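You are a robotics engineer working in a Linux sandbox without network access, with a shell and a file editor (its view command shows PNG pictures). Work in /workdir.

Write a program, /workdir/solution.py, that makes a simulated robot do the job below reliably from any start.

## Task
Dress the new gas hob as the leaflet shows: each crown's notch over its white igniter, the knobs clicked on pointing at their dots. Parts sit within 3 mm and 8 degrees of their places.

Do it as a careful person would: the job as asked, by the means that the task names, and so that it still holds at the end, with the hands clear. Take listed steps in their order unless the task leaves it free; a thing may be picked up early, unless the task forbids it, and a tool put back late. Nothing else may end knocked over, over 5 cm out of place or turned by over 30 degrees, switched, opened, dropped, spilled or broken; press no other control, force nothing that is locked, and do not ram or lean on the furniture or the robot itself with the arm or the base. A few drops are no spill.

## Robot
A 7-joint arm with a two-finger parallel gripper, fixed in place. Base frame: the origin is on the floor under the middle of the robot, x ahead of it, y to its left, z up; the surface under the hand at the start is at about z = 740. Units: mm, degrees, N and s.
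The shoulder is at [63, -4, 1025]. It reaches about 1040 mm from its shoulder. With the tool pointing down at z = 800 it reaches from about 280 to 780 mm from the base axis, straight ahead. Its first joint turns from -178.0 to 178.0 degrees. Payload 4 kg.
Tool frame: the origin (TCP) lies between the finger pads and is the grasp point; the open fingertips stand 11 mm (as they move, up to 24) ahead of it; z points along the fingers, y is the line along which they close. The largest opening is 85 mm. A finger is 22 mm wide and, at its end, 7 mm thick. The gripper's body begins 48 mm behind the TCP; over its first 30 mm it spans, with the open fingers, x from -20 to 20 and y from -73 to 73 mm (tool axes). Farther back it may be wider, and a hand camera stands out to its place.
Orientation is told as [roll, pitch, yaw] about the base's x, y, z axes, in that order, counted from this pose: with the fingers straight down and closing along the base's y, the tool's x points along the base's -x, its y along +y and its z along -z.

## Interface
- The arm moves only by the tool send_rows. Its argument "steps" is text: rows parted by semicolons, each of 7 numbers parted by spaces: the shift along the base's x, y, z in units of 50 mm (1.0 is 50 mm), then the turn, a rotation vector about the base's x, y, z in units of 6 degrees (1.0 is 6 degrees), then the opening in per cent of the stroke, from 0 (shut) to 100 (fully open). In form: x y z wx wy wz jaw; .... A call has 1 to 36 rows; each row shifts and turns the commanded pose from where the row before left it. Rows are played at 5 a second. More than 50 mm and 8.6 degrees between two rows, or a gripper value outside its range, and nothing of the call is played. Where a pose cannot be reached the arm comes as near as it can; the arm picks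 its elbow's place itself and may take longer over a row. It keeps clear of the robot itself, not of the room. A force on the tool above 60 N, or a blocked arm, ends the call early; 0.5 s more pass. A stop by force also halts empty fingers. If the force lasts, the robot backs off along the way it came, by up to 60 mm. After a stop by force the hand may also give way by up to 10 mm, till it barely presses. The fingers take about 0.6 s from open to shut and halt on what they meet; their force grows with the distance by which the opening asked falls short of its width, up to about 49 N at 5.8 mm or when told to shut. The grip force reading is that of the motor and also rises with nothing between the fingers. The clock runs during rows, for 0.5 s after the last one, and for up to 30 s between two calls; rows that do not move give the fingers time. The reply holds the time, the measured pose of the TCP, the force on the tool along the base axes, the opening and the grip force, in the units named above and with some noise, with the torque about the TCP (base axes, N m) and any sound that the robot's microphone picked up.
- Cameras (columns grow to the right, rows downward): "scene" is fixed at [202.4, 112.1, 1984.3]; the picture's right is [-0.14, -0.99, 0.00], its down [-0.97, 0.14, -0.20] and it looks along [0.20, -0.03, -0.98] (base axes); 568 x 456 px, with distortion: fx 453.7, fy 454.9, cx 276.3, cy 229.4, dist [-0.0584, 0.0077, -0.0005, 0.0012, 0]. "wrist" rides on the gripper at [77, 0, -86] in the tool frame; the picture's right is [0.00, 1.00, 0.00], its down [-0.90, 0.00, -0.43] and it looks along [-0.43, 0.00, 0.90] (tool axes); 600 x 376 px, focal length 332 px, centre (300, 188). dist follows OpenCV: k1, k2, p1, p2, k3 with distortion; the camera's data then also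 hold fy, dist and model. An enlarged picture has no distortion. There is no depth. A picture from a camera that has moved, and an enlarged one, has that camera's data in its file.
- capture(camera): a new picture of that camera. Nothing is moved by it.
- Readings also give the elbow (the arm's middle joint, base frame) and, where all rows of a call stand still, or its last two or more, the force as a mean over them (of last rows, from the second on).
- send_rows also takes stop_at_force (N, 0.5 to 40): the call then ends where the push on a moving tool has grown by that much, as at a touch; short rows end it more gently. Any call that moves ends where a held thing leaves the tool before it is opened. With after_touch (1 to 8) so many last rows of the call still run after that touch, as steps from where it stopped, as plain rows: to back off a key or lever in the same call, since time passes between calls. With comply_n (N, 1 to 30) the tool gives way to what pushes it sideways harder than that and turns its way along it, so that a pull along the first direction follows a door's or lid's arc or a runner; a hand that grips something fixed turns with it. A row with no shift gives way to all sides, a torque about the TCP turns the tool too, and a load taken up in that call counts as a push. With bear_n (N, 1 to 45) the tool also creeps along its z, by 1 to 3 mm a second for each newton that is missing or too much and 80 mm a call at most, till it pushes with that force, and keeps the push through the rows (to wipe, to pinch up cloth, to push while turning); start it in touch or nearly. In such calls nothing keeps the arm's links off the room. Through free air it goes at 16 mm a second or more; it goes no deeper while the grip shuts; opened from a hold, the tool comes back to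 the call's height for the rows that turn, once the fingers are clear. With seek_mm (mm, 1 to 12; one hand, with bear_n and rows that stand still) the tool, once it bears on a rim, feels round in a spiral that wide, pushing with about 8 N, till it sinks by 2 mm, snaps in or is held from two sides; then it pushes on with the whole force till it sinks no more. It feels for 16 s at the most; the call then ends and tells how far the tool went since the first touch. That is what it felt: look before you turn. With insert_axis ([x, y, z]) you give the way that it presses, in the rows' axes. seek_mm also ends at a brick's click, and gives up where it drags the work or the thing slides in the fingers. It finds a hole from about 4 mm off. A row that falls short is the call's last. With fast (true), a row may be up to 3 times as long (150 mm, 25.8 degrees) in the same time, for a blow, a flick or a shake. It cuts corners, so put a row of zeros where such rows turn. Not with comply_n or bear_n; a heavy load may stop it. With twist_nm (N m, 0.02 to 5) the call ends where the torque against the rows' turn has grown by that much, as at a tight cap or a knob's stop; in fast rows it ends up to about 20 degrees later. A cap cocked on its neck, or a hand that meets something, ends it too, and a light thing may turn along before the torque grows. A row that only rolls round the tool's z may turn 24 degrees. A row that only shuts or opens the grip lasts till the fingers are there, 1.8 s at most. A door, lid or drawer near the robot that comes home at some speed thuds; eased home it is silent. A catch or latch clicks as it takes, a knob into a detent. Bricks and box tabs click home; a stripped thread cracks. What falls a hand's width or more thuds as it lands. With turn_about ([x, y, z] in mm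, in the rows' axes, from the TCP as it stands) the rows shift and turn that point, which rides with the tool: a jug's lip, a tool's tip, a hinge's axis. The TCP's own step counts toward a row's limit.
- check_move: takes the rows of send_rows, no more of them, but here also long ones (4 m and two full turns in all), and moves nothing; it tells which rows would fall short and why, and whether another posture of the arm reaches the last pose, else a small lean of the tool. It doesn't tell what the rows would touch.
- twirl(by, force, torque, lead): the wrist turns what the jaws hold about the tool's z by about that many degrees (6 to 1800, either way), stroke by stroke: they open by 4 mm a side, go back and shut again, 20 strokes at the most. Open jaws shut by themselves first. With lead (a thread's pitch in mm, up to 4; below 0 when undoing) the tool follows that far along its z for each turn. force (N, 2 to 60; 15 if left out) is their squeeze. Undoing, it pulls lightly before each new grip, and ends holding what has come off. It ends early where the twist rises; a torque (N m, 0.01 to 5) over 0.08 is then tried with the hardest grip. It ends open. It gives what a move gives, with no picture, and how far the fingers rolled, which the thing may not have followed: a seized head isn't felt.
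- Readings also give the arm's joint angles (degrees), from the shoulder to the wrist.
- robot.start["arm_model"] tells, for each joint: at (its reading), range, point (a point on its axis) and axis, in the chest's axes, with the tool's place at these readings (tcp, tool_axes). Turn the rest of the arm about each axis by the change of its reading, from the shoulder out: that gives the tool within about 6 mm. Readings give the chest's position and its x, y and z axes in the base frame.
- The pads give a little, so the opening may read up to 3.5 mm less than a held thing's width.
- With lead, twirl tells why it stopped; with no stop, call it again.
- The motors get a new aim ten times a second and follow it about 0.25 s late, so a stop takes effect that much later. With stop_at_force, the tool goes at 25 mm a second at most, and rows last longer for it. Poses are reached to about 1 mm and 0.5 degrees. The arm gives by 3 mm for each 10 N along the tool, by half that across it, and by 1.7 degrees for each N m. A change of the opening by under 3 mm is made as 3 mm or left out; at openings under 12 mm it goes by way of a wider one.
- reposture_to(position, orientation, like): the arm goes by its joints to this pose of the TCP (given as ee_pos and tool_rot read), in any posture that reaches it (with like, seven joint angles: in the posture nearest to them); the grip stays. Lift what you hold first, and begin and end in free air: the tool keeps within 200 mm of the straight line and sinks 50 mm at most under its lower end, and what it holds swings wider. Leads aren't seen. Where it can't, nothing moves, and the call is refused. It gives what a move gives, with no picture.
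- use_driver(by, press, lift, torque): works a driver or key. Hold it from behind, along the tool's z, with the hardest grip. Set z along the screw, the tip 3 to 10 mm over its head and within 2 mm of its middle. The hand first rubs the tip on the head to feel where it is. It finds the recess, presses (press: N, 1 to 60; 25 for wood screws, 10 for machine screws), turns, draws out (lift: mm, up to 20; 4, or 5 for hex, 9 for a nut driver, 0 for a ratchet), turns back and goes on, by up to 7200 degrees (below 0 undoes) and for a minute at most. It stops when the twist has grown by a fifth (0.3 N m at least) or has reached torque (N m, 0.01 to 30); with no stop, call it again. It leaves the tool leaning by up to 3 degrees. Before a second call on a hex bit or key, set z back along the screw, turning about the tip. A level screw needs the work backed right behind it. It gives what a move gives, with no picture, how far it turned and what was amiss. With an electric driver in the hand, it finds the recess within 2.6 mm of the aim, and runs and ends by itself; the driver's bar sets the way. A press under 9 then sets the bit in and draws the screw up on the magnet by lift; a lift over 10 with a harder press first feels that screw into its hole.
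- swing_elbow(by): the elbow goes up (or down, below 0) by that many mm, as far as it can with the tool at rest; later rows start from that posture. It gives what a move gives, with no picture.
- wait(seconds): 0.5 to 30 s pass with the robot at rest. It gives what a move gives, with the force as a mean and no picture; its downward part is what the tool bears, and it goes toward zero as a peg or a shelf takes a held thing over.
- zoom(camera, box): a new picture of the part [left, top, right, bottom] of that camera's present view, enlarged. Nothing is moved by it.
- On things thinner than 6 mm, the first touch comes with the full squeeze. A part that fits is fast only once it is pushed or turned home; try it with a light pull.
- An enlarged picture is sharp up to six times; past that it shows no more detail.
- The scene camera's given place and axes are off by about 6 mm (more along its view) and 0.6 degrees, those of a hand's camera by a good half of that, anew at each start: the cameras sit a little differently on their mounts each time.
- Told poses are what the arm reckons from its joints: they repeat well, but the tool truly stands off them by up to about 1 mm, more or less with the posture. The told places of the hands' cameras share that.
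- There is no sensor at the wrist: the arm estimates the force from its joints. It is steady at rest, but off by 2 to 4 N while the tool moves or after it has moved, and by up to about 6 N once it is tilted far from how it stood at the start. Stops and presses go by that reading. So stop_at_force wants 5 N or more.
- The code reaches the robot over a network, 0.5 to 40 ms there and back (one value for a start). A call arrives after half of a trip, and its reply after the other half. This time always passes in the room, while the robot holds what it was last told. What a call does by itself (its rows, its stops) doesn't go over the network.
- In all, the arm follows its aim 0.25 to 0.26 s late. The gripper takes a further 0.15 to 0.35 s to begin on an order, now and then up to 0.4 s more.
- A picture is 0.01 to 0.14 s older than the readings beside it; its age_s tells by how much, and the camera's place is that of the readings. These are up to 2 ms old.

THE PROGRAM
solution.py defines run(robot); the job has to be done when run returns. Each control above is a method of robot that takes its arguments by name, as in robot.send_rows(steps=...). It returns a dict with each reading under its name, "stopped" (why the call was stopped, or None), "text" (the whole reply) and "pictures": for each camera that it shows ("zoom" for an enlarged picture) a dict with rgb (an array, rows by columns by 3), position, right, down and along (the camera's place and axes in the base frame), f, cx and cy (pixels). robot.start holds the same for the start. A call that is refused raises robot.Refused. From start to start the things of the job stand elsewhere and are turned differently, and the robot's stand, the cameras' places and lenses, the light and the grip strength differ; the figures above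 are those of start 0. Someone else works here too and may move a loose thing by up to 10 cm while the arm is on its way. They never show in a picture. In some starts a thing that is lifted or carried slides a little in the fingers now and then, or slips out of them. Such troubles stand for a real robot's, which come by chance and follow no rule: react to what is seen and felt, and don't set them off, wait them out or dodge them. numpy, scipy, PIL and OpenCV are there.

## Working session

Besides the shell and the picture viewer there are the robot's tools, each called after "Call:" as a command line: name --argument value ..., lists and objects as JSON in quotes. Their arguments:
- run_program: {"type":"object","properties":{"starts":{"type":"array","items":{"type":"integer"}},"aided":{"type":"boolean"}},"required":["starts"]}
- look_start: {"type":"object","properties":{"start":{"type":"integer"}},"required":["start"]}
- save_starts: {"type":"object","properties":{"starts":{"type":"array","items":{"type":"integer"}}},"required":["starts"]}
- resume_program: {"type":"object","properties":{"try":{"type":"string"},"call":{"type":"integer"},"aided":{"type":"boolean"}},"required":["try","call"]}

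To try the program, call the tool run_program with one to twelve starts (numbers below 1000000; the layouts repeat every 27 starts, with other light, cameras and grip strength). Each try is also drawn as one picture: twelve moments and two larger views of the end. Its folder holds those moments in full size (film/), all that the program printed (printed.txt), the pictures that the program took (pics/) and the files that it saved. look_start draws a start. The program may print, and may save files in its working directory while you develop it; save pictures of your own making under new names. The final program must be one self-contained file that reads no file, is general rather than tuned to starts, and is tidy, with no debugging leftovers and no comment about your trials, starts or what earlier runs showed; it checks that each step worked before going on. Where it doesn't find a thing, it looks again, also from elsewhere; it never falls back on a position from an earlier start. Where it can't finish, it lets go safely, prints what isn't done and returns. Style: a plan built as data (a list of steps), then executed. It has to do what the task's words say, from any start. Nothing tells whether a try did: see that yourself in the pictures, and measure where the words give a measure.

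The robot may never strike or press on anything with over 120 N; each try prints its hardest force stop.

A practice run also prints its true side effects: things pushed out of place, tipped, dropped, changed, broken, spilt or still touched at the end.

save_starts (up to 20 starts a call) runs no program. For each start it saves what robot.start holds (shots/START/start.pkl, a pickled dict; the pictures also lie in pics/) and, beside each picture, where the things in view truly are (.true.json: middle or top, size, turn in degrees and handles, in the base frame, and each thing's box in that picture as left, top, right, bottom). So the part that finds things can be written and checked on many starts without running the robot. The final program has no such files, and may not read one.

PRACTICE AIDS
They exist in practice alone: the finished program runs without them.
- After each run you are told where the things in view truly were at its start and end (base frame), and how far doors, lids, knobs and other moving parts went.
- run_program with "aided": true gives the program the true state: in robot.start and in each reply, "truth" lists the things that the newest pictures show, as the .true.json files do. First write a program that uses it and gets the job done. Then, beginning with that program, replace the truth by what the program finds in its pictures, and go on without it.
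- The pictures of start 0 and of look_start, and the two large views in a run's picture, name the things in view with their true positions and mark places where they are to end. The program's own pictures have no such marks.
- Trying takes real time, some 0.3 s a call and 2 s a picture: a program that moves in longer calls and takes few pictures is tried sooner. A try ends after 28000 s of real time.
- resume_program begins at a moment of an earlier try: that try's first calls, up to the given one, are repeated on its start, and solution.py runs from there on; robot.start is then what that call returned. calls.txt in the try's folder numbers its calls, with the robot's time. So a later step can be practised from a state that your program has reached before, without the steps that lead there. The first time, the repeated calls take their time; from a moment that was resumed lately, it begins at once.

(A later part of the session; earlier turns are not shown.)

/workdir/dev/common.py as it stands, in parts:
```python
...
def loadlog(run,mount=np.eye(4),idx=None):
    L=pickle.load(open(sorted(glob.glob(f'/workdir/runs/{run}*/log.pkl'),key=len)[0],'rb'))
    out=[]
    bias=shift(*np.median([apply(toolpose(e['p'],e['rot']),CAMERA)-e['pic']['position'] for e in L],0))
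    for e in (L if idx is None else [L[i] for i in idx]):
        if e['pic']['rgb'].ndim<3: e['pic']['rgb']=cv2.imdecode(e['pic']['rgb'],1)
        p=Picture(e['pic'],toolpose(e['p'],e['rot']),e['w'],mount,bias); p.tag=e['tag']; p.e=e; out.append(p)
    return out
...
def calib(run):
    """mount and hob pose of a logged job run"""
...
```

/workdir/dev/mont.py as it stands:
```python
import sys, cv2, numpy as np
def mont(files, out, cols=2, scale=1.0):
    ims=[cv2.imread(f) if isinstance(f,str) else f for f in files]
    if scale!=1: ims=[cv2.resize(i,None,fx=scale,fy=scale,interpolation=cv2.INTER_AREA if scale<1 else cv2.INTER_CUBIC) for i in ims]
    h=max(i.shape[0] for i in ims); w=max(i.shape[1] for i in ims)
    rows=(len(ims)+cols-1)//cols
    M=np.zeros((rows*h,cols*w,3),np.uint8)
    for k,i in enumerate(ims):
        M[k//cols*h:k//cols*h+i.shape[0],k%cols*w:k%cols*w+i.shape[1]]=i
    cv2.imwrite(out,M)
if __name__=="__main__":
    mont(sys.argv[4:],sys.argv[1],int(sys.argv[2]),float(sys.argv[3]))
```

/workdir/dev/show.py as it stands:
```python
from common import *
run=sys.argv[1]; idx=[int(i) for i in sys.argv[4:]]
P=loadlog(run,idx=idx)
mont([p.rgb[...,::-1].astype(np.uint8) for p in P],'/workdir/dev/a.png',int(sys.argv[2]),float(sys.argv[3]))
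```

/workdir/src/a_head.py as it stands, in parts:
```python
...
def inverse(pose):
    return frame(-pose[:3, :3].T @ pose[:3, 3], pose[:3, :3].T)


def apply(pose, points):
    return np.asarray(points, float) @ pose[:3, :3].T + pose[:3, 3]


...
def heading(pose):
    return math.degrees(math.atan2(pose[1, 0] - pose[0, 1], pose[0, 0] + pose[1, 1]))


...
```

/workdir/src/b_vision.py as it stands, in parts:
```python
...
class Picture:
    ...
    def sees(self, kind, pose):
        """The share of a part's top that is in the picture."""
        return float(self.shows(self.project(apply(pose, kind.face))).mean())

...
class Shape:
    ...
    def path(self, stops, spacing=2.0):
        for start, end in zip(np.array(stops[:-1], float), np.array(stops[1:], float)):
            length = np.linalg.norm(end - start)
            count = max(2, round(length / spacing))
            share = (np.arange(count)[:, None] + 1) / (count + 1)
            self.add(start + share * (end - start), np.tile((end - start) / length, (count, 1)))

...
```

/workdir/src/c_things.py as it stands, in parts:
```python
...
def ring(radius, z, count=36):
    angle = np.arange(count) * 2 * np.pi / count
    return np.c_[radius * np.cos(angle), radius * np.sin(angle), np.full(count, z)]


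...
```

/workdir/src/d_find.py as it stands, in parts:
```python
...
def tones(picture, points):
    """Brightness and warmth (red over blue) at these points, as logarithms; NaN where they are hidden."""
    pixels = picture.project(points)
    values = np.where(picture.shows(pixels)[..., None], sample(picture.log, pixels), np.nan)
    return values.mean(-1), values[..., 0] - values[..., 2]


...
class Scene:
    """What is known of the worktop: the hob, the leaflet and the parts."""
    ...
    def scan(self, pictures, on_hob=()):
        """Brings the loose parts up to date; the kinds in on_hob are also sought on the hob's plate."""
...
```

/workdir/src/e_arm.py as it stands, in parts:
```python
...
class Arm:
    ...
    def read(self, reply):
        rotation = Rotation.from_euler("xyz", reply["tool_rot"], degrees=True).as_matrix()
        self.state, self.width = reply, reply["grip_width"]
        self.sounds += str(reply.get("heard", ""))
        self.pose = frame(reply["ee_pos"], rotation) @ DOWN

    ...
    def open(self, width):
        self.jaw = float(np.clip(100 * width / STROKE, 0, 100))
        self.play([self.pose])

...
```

View /workdir/runs/015_start6/film.png

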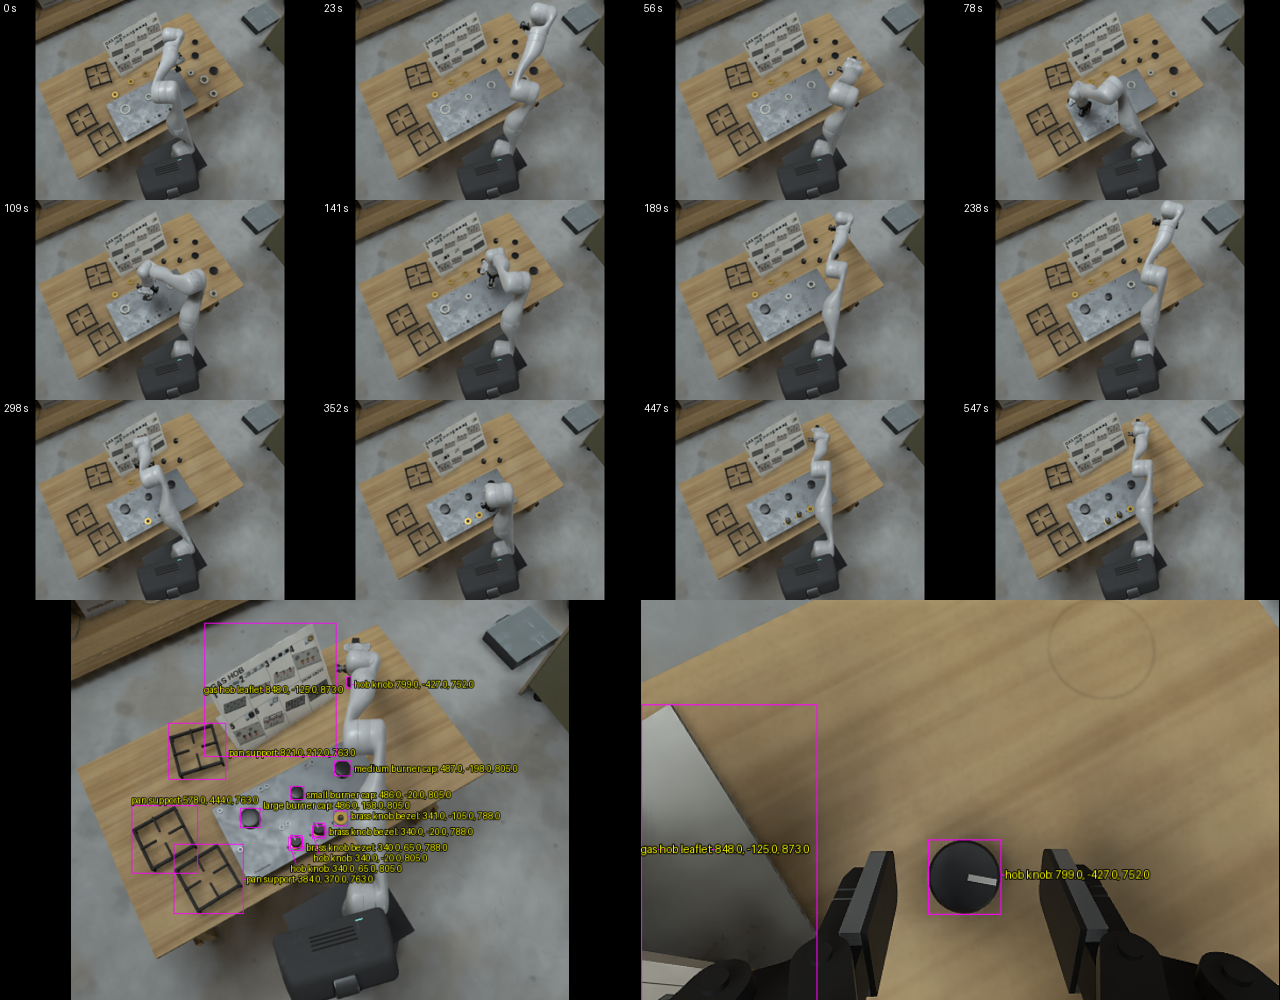

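```bash
cd /workdir && grep -n -E "choose|TROUBLE|PLACED" runs/015_start6/trace.txt | cut -c1-150 | tail -40; sed -n '/^16[0-9] /,/^21[0-9] /p' runs/015_start1/trace.txt | cut -c1-210 | head -120
```

```text
188:   # choose small cap [717.16, -553.11, 740.29] 0.0 150.0 32 True 40.62
227:   # PLACED small cap 0.56 2.36 0.92 0.0 0.72 
228:   # choose medium cap [617.68, -488.98, 740.29] 0.0 150.0 8 True 19.67
231:   # choose medium cap [617.33, -489.06, 740.29] 0.0 150.0 8 True 19.67
242:   # TROUBLE the medium cap slipped out of the fingers
246:   # choose medium cap [621.07, -480.71, 740.29] 0.0 150.0 8 True 19.61
249:   # choose medium cap [621.02, -480.82, 740.29] 0.0 150.0 8 True 19.61
282:   # PLACED medium cap 0.62 -0.78 0.59 0.0 0.94 
283:   # choose bezel [635.1, 171.06, 740.29] 0.0 190.0 0 True 0.81
286:   # choose bezel [634.99, 170.7, 740.29] -0.0 190.0 0 True 0.8
319:   # PLACED bezel 0.33 -0.09 0.3 0.0 0.85 
320:   # choose bezel [670.09, -93.41, 740.29] 0.0 150.0 0 True 2.82
323:   # choose bezel [670.0, -93.41, 740.29] -0.0 150.0 0 True 2.74
334:   # TROUBLE the bezel slipped out of the fingers
338:   # choose bezel [633.8, -81.91, 740.29] -0.0 170.0 0 True 0.65
341:   # choose bezel [633.6, -82.23, 740.29] -0.0 170.0 0 True 0.65
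374:   # PLACED bezel 0.38 -0.11 0.44 0.0 0.85 
375:   # choose bezel [668.22, 28.18, 740.29] -0.0 230.0 0 True 4.38
378:   # choose bezel [668.02, 28.04, 740.29] -0.0 230.0 0 True 4.41
411:   # PLACED bezel 0.35 -0.23 0.41 0.0 0.86 
412:   # choose knob [641.4, -368.02, 740.29] -158.0 300 0 True 3.35
415:   # choose knob [640.83, -367.94, 740.29] -158.0 300 0 True 3.35
458:   # PLACED knob 0.08 0.13 0.29 1.28 0.8 snap
459:   # choose knob [691.32, -258.59, 740.29] -176.0 310 0 True 7.11
462:   # choose knob [691.13, -259.92, 740.29] -176.0 310 0 True 7.11
505:   # PLACED knob 0.13 0.1 0.18 0.03 0.83 snap
506:   # choose knob [799.32, -429.55, 740.29] 144.0 10 32 False 117.48
509:   # choose knob [798.67, -429.36, 740.29] 144.0 10 32 False 117.48
524:   # choose knob [799.11, -429.97, 740.72] 143.59 10 32 False 117.21
527:   # choose knob [798.1, -429.25, 740.29] 146.0 10 32 False 117.58
542:   # choose knob [799.07, -429.25, 740.77] 143.52 10 32 False 117.17
545:   # choose knob [799.1, -429.09, 740.29] 142.0 10 32 False 116.94
560:   # choose knob [799.61, -428.71, 740.3] 142.24 10 32 False 116.79
563:   # choose knob [799.1, -428.45, 740.29] 142.0 10 32 False 116.73
578:   # choose knob [800.33, -428.13, 740.71] 142.14 10 32 False 117.06
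581:   # choose knob [799.51, -427.73, 740.29] 144.0 10 32 False 117.03
596:   # choose knob [799.66, -428.86, 740.39] 141.96 10 32 False 116.81
599:   # choose knob [799.44, -428.99, 740.29] 142.0 10 32 False 116.78
614:   # choose knob [799.8, -429.16, 740.63] 142.01 10 32 False 116.84
617:   # choose knob [799.85, -428.66, 740.29] 144.0 10 32 False 117.04
160 256.2 send 7  [583.9, 403.2, 828.6] [0.2, 0.2, -150.0] F [-0.6, -1.1, 0.4] w 59.2 q [36, 60, -4, 49, 4, 71, -9]  
161 capture 76
162 zoom 77
   # pick sight [584.35, 403.34, 740.25] -0.0 0.84
163 257.9 send 5  [584.2, 402.7, 786.6] [-0.1, -0.2, -150.0] F [-1.2, 1.1, 0.5] w 59.2 q [36, 63, -4, 51, 4, 67, -9]  
164 259.8 send 6 {'stop_at_force': 8} [584.2, 403.6, 763.3] [0.3, 0.2, -149.9] F [0.5, -0.7, -0.9] w 59.2 q [36, 64, -4, 52, 4, 64, -10]  
165 261.5 send 1  [584.6, 403.1, 762.9] [0.3, 0.1, -150.0] F [1.1, -0.6, -1.4] w 44.4 q [36, 64, -4, 52, 4, 64, -9]  {'mean force': [1.01, -0.61, -1.42]}
   # gripped 44.4 [[-0.25, 0.24, 0.46], [0.21, 0.24, 0.0]]
166 263.2 send 6  [584.3, 403.6, 802.8] [0.3, 0.1, -150.0] F [-0.2, -1.1, 0.1] w 44.4 q [36, 61, -4, 50, 4, 68, -9]  
167 269.0 send 26  [194.6, 357.1, 835.7] [-0.1, 0.0, -105.1] F [-1.1, -1.4, 1.1] w 44.4 q [57, 29, -17, 115, 13, 38, -7]  
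168 capture 78
169 zoom 79
   #    hold [[-0.49, -0.93, 5.91], [-0.55, 0.17, -0.06]] 0.76
   #    hob_in [-0.3, 0.15, 0.16, 0.03] 0.72 279
   #    miss 1.17 34.5 0.89 0.0
170 270.9 send 6  [194.7, 357.8, 813.0] [0.7, 0.6, -104.6] F [-0.3, -1.1, 1.2] w 44.4 q [59, 31, -15, 117, 15, 32, -9]  
171 capture 80
172 zoom 81
   #    hold [[0.19, 0.23, 0.28], [0.47, -0.62, -0.08]] 0.8
   #    hob_in [-0.32, 0.31, -0.06, -0.0] 0.82 246
   #    miss 0.59 12.17 0.96 0.0
173 272.8 send 7 {'stop_at_force': 12} [194.8, 358.4, 806.1] [0.1, 0.3, -105.0] F [-0.4, -2.1, 1.2] w 44.4 q [58, 32, -15, 117, 15, 32, -9] stopped in row 6: the force on the tool changed by as much as was aske
174 capture 82
175 zoom 83
   #    hold [[-0.0, 0.01, -0.05], [0.07, 0.1, -0.04]] 0.85
   #    hob_in [-0.41, 0.43, -0.09, 0.03] 0.83 234
   # lowered 0.37 5.47 0.36 0.0 [-0.4, -2.1, 1.2] 
176 274.3 send 4  [194.2, 358.1, 820.8] [0.1, 0.4, -105.0] F [-1.0, 0.0, -0.2] w 44.4 q [58, 30, -16, 117, 14, 34, -8]  
177 capture 84
178 zoom 85
   #    hold [[-0.12, 0.02, 0.1], [-0.08, -0.09, -0.01]] 0.79
   #    hob_in [-0.44, 0.29, 0.04, 0.02] 0.82 250
   #    miss 0.37 20.0 0.35 0.0
179 275.8 send 4  [194.9, 357.8, 812.9] [0.2, -0.1, -104.5] F [0.5, -1.1, -0.7] w 44.4 q [58, 32, -15, 116, 15, 34, -8]  
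180 capture 86
181 zoom 87
   #    hold [[0.11, 0.01, -0.04], [0.09, -0.0, -0.01]] 0.81
   #    hob_in [-0.26, 0.28, 0.05, -0.01] 0.82 244
   #    miss 0.59 12.36 0.2 0.0
182 277.6 send 7 {'stop_at_force': 12} [194.9, 358.9, 806.2] [0.2, -0.1, -104.5] F [2.0, -1.1, 1.0] w 44.4 q [58, 33, -15, 117, 15, 32, -9] stopped in row 6: the force on the tool changed by as much as was aske
183 294.5 send 3 {'bear_n': 12, 'seek_mm': 3, 'insert_axis': [0, 0, -1]} [192.4, 358.7, 806.5] [0.6, 0.4, -105.0] F [-1.0, -3.0, 9.4] w 44.4 q [60, 32, -14, 117, 16, 32, -10]  {'mean force': [0.38, -1.48, 8.19]
184 capture 88
185 zoom 89
   #    hold [[0.05, -0.02, 0.1], [0.07, -0.03, -0.01]] 0.82
   #    hob_in [-0.47, 0.18, -0.12, 0.01] 0.82 236
   # lowered 2.03 5.86 0.8 0.0 [-1.0, -3.0, 9.4] 
186 295.9 send 4  [193.3, 358.3, 818.9] [1.1, 0.4, -104.5] F [-0.8, -0.3, -0.9] w 44.4 q [60, 31, -15, 117, 15, 34, -10]  
187 capture 90
188 zoom 91
   #    hold [[-0.07, 0.01, 0.03], [0.05, 0.2, -0.05]] 0.79
   #    hob_in [-0.36, 0.29, 0.03, 0.04] 0.8 251
   #    miss 0.93 17.96 1.03 0.0
189 297.4 send 4  [194.6, 358.3, 812.5] [0.3, 0.3, -104.5] F [-2.2, -2.2, -0.6] w 44.4 q [58, 32, -15, 117, 15, 33, -8]  
190 capture 92
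191 zoom 93
   #    hold [[0.05, 0.02, -0.01], [0.04, -0.23, -0.09]] 0.81
   #    hob_in [-0.35, 0.37, -0.05, -0.0] 0.8 244
   #    miss 0.14 12.03 0.56 0.0
192 299.1 send 7 {'stop_at_force': 12} [194.5, 358.8, 806.2] [0.0, -0.1, -104.8] F [-0.3, -0.1, 0.8] w 44.4 q [58, 33, -15, 117, 15, 32, -9] stopped in row 6: the force on the tool changed by as much as was ask
193 capture 94
194 zoom 95
   #    hold [[-0.01, 0.0, -0.04], [-0.06, 0.0, -0.03]] 0.85
   #    hob_in [-0.32, 0.42, -0.15, 0.03] 0.84 234
   # lowered 0.44 5.55 0.09 0.0 [-0.3, -0.1, 0.8] 
195 300.6 send 4  [194.3, 358.2, 820.9] [0.0, -0.1, -104.8] F [0.4, -1.5, 0.4] w 44.4 q [58, 31, -16, 116, 14, 35, -8]  
196 capture 96
197 zoom 97
   #    hold [[-0.01, -0.03, 0.06], [-0.05, 0.04, -0.03]] 0.79
   #    hob_in [-0.15, 0.29, 0.11, 0.01] 0.8 251
   #    miss 0.24 20.49 0.06 0.0
198 302.1 send 4  [194.1, 358.0, 812.6] [0.0, -0.1, -104.8] F [-0.9, -2.4, -0.3] w 44.4 q [58, 32, -15, 116, 15, 34, -8]  
199 capture 98
200 zoom 99
   #    hold [[0.12, 0.13, 0.19], [0.22, -0.04, -0.05]] 0.81
   #    hob_in [-0.58, 0.27, -0.14, -0.01] 0.79 244
   #    miss 0.13 12.23 0.2 0.0
201 304.0 send 7 {'stop_at_force': 12} [194.9, 358.4, 806.3] [0.0, -0.3, -104.3] F [-0.6, -3.0, 1.2] w 44.4 q [58, 33, -15, 116, 15, 33, -8] stopped in row 6: the force on the tool changed by as much as was ask
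202 320.9 send 3 {'bear_n': 12, 'seek_mm': 3, 'insert_axis': [0, 0, -1]} [191.7, 359.8, 806.7] [1.3, -0.4, -106.1] F [0.6, -3.1, 6.5] w 44.4 q [61, 32, -14, 116, 16, 33, -12]  {'mean force': [0.22, -2.73, 7.96]
203 capture 100
204 zoom 101
   #    hold [[-0.16, -0.15, -0.09], [-0.76, 0.21, -0.07]] 0.81
   #    hob_in [-0.35, 0.31, -0.08, 0.03] 0.81 239
   # lowered 2.7 6.31 1.53 0.0 [0.6, -3.1, 6.5] 
205 322.4 send 4  [191.5, 359.1, 819.1] [1.3, -0.5, -105.5] F [-0.8, -1.5, 0.8] w 44.4 q [60, 31, -14, 116, 15, 35, -11]  
   # TROUBLE the bezel doesn't go into its seat
206 324.1 send 6  [191.2, 359.3, 859.4] [1.3, -0.5, -105.5] F [-0.7, -1.6, -0.4] w 44.4 q [58, 26, -16, 114, 13, 42, -8]  
207 330.5 send 28  [546.1, -3.9, 775.7] [-0.4, 0.5, -179.7] F [-0.1, -0.3, -0.1] w 44.4 q [1, 43, 3, 98, -4, 38, 4]  
208 332.2 send 9 {'stop_at_force': 8} [546.6, -4.0, 762.3] [-0.4, 0.5, -179.7] F [0.5, 0.9, 1.6] w 44.4 q [1, 45, 3, 99, -4, 36, 4] stopped in row 6: the force on the tool changed by as much as was asked; the c
209 333.3 send 1  [546.6, -4.0, 762.2] [-0.4, 0.5, -179.7] F [0.8, 1.1, 1.2] w 59.2 q [1, 45, 3, 99, -4, 36, 4]  {'mean force': [0.71, 1.08, 1.33]}
210 335.3 send 7  [546.5, -4.1, 826.8] [-0.4, 0.5, -179.7] F [-0.5, -1.9, -1.8] w 59.2 q [1, 38, 3, 96, -3, 45, 4]  
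```

```bash
cd /workdir && grep -n -B8 -A12 "TROUBLE" runs/015_start5/trace.txt | cut -c1-150; grep capture runs/015_start5/trace.txt | head -8; cd dev; python show.py 015_start5 3 0.8 1 2 3
```

```text
186-   # choose small cap [219.61, -352.15, 739.82] 0.0 120.0 0 True 14.89
187-112 194.4 send 20  [206.4, -324.7, 929.7] [0.1, 24.3, 114.5] F [-1.3, -1.1, 2.0] w 85.1 q [-51, 2, 16, 136, -3, 18, 4]  
188-113 capture 51
189-   # choose small cap [219.61, -352.15, 739.82] 0.0 120.0 0 True 14.89
190-114 201.4 send 7  [219.1, -351.7, 832.7] [0.4, 0.0, 119.9] F [0.4, 0.3, 1.7] w 59.2 q [-58, 28, 10, 116, -8, 37, 13]  
191-115 capture 52
192-116 zoom 53
193-   # pick sight [217.8, -354.67, 739.76] 0.0 0.32
194:   # TROUBLE the small cap is no longer where it was
195-117 203.2 send 6  [219.0, -351.3, 872.7] [0.4, 0.1, 119.9] F [0.4, -0.1, 2.2] w 59.2 q [-57, 24, 12, 113, -6, 44, 12]  
196-118 205.8 send 7  [207.0, -324.9, 1049.6] [0.2, 24.8, 114.5] F [1.3, -0.6, 3.0] w 85.1 q [-68, -9, -1, 120, 0, 45, 1]  
197-119 capture 54
198-120 212.4 send 27  [528.1, 376.6, 1226.9] [0.2, 28.0, -141.1] F [1.1, -2.4, 1.3] w 85.1 q [17, 26, -44, 52, 25, 80, -13]  
199-121 215.1 repo 1  [527.9, 376.7, 1227.2] [0.0, 27.9, -141.0] F [1.5, -1.0, 2.3] w 85.1 q [38, 21, -1, 53, 0, 78, 0]  
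200-122 capture 55
201-123 218.1 send 12  [602.1, 22.9, 1210.7] [0.1, 37.8, -177.3] F [0.7, -1.3, 0.8] w 85.1 q [13, 5, 12, 83, -2, 54, 2]  
202-124 capture 56
203-125 221.3 send 13  [488.2, -381.5, 1229.4] [0.0, 24.4, 137.9] F [0.6, 0.1, 3.6] w 85.1 q [-24, 21, 33, 54, -15, 84, 8]  
204-126 223.4 repo 1  [487.9, -381.9, 1229.5] [0.0, 24.4, 138.0] F [0.4, -0.5, 2.2] w 85.1 q [-41, 20, 1, 53, 0, 82, 0]  
205-127 capture 57
206-128 226.9 send 14  [410.8, 28.5, 1153.7] [0.2, 24.9, -175.5] F [1.2, -2.9, 1.5] w 85.1 q [-16, -13, -15, 102, -6, 65, 7]  
4 capture 0
6 capture 1
8 capture 2
11 capture 3
13 capture 4
15 capture 5
18 capture 6
24 capture 7
```

View /workdir/dev/a.png

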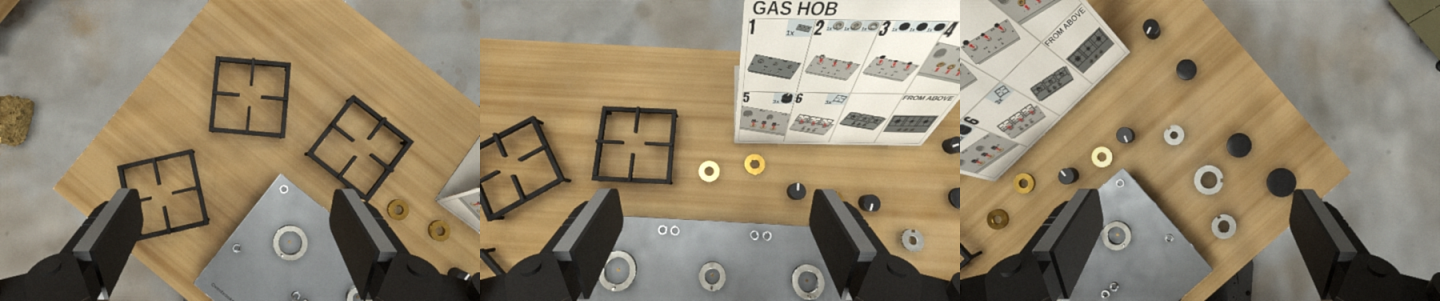

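```bash
cd /workdir/dev; python show.py 015_start5 3 0.8 51 52 53
```

```text
(no output)
```

View /workdir/dev/a.png

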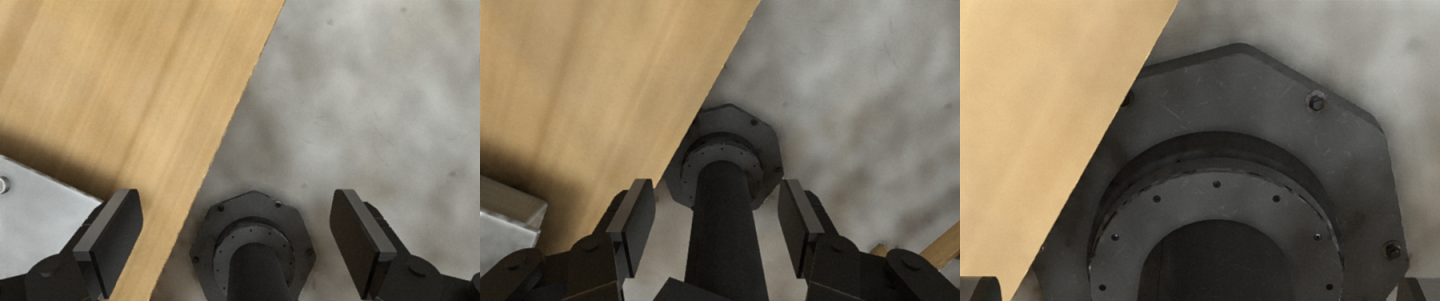

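```bash
cd /workdir/dev; cat m9.py | head -50; python - <<'E'
import json,glob,numpy as np
for s in range(14):
    t=json.load(open(glob.glob(f'/workdir/shots/{s}/pics/*scene.true.json')[0]))
    if s==0: print(str(t)[:900])
E
```

```text
from common import *
import time
D=pickle.load(open('cal.pkl','rb'))
NAME={'large burner crown':'large crown','small burner crown':'small crown','medium burner crown':'medium crown','large burner cap':'large cap','small burner cap':'small cap','medium burner cap':'medium cap','brass knob bezel':'bezel','hob knob':'knob','pan support':'pan support'}
for L,(hob,m,T,lf) in D.items():
    P=loadlog(L,m); S=Scene(hob,P[-6:-3]); t0=time.time()
    for label,pics in (('survey',P[-6:-3]),('a',P[-3:-2]),('b',P[-2:-1]),('c',P[-1:])):
        f=S.scan(pics,on_hob=() if label=='survey' else KINDS); bad=[]; E=[]
        for q in f:
            near=[t for t in T if np.hypot(*(q.pose[:2,3]-t['centre'][:2]))<12 and NAME.get(t['name'])==q.kind.name]
            if not near: bad.append((q.kind.name,apply(inverse(hob),q.pose[:3,3]).round(),round(q.belief,2)))
            else: E.append((np.hypot(*(q.pose[:2,3]-near[0]['centre'][:2])),abs(wrap(heading(q.pose)-near[0]['yaw'],q.kind.period)) if q.kind.period else 0))
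        print(L,label,len(f),len(S.parts),np.max(E,0) if E else '',bad,round(time.time()-t0,1))
{'time_s': 0.0, 'things': [{'name': 'large burner crown', 'centre': [435.0, -342.0, 749.0], 'size': [64.0, 64.0, 19.0], 'yaw': 12.0, 'tilt': 0, 'foot_top_z': [740.0, 759.0], 'box': [420, 201, 444, 224]}, {'name': 'small burner crown', 'centre': [453.0, -242.0, 749.0], 'size': [44.0, 43.0, 19.0], 'yaw': 4.0, 'tilt': 0, 'foot_top_z': [740.0, 759.0], 'box': [387, 204, 404, 220]}, {'name': 'medium burner crown', 'centre': [306.0, -283.0, 749.0], 'size': [54.0, 54.0, 19.0], 'yaw': 137.0, 'tilt': 0, 'foot_top_z': [740.0, 759.0], 'box': [410, 252, 431, 271]}, {'name': 'large burner cap', 'centre': [680.0, -299.0, 747.0], 'size': [66.0, 66.0, 15.0], 'yaw': -166.0, 'tilt': 0, 'foot_top_z': [740.0, 755.0], 'box': [387, 124, 410, 146]}, {'name': 'small burner cap', 'centre': [349.0, -365.0, 747.0], 'size': [46.0, 46.0, 15.0], 'yaw': 2.0, 'tilt': 0, 'foot_top_z': [740.0, 755.0], 'box': [437, 234, 45
```

```bash
cd /workdir/dev; cat > m13.py <<'E'
from common import *
import os,re
# cache survey pictures + calibration + truth of all job runs
NAME={'large burner crown':'large crown','small burner crown':'small crown','medium burner crown':'medium crown','large burner cap':'large cap','small burner cap':'small cap','medium burner cap':'medium cap','brass knob bezel':'bezel','hob knob':'knob','pan support':'pan support'}
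for s in range(14):
    t=json.load(open(glob.glob(f'/workdir/shots/{s}/pics/*scene.true.json')[0]))['things']
    h=[x for x in t if 'hob' in x['name'] and 'knob' not in x['name'] and 'leaf' not in x['name']]
    if s==0: print([x['name'] for x in t], h)
E
python m13.py; python - <<'E'
import pickle
from common import *
D=pickle.load(open('cal.pkl','rb'))
for L,(hob,m,T,lf) in D.items():
    P=np.array([apply(inverse(hob),t['centre']) for t in T if t['name']!='gas hob leaflet'])
    print(L,hob[:3,3],round(heading(hob)),P.min(0),P.max(0), 'false at',apply(inverse(hob),[219,-352,740]))
E
grep "# hob \[" ../runs/015*/trace.txt | cut -c1-120
```

```text
['large burner crown', 'small burner crown', 'medium burner crown', 'large burner cap', 'small burner cap', 'medium burner cap', 'brass knob bezel', 'brass knob bezel', 'brass knob bezel', 'pan support', 'pan support', 'pan support', 'hob knob', 'hob knob', 'hob knob', 'gas hob'] [{'name': 'gas hob', 'centre': [441.0, 80.0, 772.0], 'size': [560.0, 291.0, 65.0], 'yaw': -90.0, 'tilt': 0, 'foot_top_z': [740.0, 805.0], 'box': [178, 166, 394, 299]}]
010_start1 [324.68 367.94 784.41] -45 [-427.63 -116.44  -40.58] [546.04 298.92 -12.41] false at [ 433.58 -584.4   -44.09]
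011_start0 [438.99  79.23 784.  ] -90 [-442.69 -133.09  -39.84] [572.24 277.1  -11.99] false at [ 431.16 -220.11  -44.12]
011_start4 [ 367.37 -254.8   784.2 ] -135 [-486.86 -140.72  -40.31] [519.39 354.78 -12.2 ] false at [173.65 -36.14 -44.19]
011_start8 [491.11  28.96 785.22] -90 [-458.04 -111.02  -41.38] [515.91 341.82 -13.22] false at [ 381.01 -272.01  -45.34]
011_start9 [439.78  29.88 784.39] -90 [-466.11  -84.76  -40.29] [602.91 365.22 -12.39] false at [ 381.9  -220.77  -44.26]
011_start10 [441.05 179.64 784.7 ] -90 [-442.75 -133.36  -40.98] [576.47 349.85 -12.7 ] false at [ 532.04 -221.1   -44.71]
011_start12 [440.92  81.33 784.71] -90 [-494.67 -145.08  -40.74] [515.44 370.14 -12.71] false at [ 433.24 -222.11  -44.58]
../runs/015_start1/trace.txt:   # hob [325.4, 368.03, 784.18] -44.94 touch 784.2 mount [-0.88, 1.83, -1.64] 0.63
../runs/015_start2/trace.txt:   # hob [439.76, -20.46, 783.8] -90.02 touch 783.8 mount [-5.06, 1.78, 0.71] 0.62
../runs/015_start3/trace.txt:   # hob [440.34, -19.77, 784.09] -90.0 touch 784.1 mount [-0.36, -2.2, -3.36] 0.63
../runs/015_start4/trace.txt:   # hob [367.73, -254.54, 784.08] -135.03 touch 784.1 mount [0.4, 0.32, -2.86] 0.6
../runs/015_start5/trace.txt:   # hob [440.63, 30.12, 783.82] -90.06 touch 783.8 mount [0.94, 2.6, 1.8] 0.59
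../runs/015_start6/trace.txt:   # hob [440.66, -20.43, 784.29] -90.09 touch 784.3 mount [-3.55, -0.36, 9.59] 0.62
```

```bash
cd /workdir/dev; cat > m13.py <<'E'
from common import *
import os,re
NAME={'large burner crown':'large crown','small burner crown':'small crown','medium burner crown':'medium crown','large burner cap':'large cap','small burner cap':'small cap','medium burner cap':'medium cap','brass knob bezel':'bezel','hob knob':'knob','pan support':'pan support'}
C=pickle.load(open('calc.pkl','rb')) if os.path.exists('calc.pkl') else {}
for d in sorted(glob.glob('/workdir/runs/0*')):
    r=d.split('/')[-1]
    if not any(r.startswith(a) for a in sys.argv[1:]): continue
    tr=open(d+'/trace.txt').read().split('\n')
    i=[k for k,l in enumerate(tr) if l.startswith('   # hob [')][0]; n=sum(' capture ' in l for l in tr[:i])
    if r not in C: C[r]=calib(r); pickle.dump(C,open('calc.pkl','wb'))
    hob,m=C[r]; P=loadlog(r,m,idx=range(n-6,n-3)); S=Scene(hob,P)
    T=[t for p in P for t in (p.e['truth'] or [])]
    found=[]; ex=S.examine
    def spy(pics,kind,pose):
        q=ex(pics,kind,pose)
        if q: 
            pp=[p for p in pics if p.sees(kind,q.pose)>.45]
            around=np.hstack([tones(p,apply(q.pose,ring(min(kind.radius+12,60),0)))[1] for p in pp])
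            found.append((q,(around>S.tone[1]-.2).sum()/max(1,np.isfinite(around).sum())))
        return q
    S.examine=spy; S.scan(P)
    good=[];bad=[]
    for q,w in found:
        ok=any(np.hypot(*(q.pose[:2,3]-t['centre'][:2]))<12 and NAME.get(t['name'])==q.kind.name for t in T)
        if ok and q in S.parts: good.append((round(q.belief,2),round(w,2),q.kind.name))
        elif not ok: bad.append((q.kind.name,q.pose[:2,3].round(),round(q.belief,2),round(w,2),'KEPT'*(q in S.parts)))
    print(r,len(good),'weakest',sorted(good)[:2],'least warm',sorted(good,key=lambda g:g[1])[:2],'\n    bad',bad)
E
python m13.py 013 014 015
```

```text
013_start0 15 weakest [(0.77, np.float64(1.0), 'bezel'), (0.81, np.float64(0.97), 'pan support')] least warm [(0.85, np.float64(0.86), 'pan support'), (0.86, np.float64(0.92), 'knob')] 
    bad [('small cap', array([ 458., -493.]), 0.47, np.float64(1.0), ''), ('bezel', array([ 451., -239.]), 0.68, np.float64(1.0), '')]
014_start8 15 weakest [(0.66, np.float64(1.0), 'small cap'), (0.68, np.float64(0.94), 'pan support')] least warm [(0.79, np.float64(0.88), 'pan support'), (0.75, np.float64(0.9), 'pan support')] 
    bad [('medium cap', array([ 573., -491.]), 0.44, np.float64(1.0), ''), ('bezel', array([ 613., -366.]), 0.47, np.float64(0.98), '')]
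015_start1 15 weakest [(0.74, np.float64(1.0), 'medium cap'), (0.75, np.float64(1.0), 'bezel')] least warm [(0.82, np.float64(0.88), 'pan support'), (0.78, np.float64(0.9), 'knob')] 
    bad [('medium cap', array([629., -93.]), 0.51, np.float64(1.0), ''), ('bezel', array([679., 143.]), 0.64, np.float64(1.0), '')]
015_start2 15 weakest [(0.73, np.float64(0.93), 'pan support'), (0.73, np.float64(1.0), 'large cap')] least warm [(0.75, np.float64(0.86), 'pan support'), (0.77, np.float64(0.91), 'pan support')] 
    bad [('small cap', array([ 664., -566.]), 0.44, np.float64(1.0), ''), ('bezel', array([ 502., -451.]), 0.62, np.float64(1.0), '')]
015_start3 15 weakest [(0.65, np.float64(1.0), 'small cap'), (0.68, np.float64(1.0), 'medium cap')] least warm [(0.75, np.float64(0.82), 'pan support'), (0.74, np.float64(0.92), 'pan support')] 
    bad [('bezel', array([ 492., -375.]), 0.68, np.float64(1.0), '')]
015_start4 15 weakest [(0.65, np.float64(1.0), 'small cap'), (0.67, np.float64(0.92), 'pan support')] least warm [(0.75, np.float64(0.84), 'pan support'), (0.67, np.float64(0.92), 'pan support')] 
    bad [('small cap', array([  48., -677.]), 0.46, np.float64(1.0), ''), ('bezel', array([ 149., -596.]), 0.66, np.float64(1.0), '')]
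015_start5 15 weakest [(0.63, np.float64(1.0), 'bezel'), (0.63, np.float64(1.0), 'large cap')] least warm [(0.69, np.float64(0.83), 'pan support'), (0.85, np.float64(0.94), 'small crown')] 
    bad [('bezel', array([ 569., -373.]), 0.43, np.float64(0.94), '')]
015_start6 15 weakest [(0.69, np.float64(1.0), 'small cap'), (0.72, np.float64(0.92), 'pan support')] least warm [(0.8, np.float64(0.89), 'pan support'), (0.81, np.float64(0.9), 'knob')] 
    bad [('small cap', array([ 617., -494.]), 0.43, np.float64(1.0), ''), ('bezel', array([ 511., -380.]), 0.65, np.float64(1.0), '')]
```

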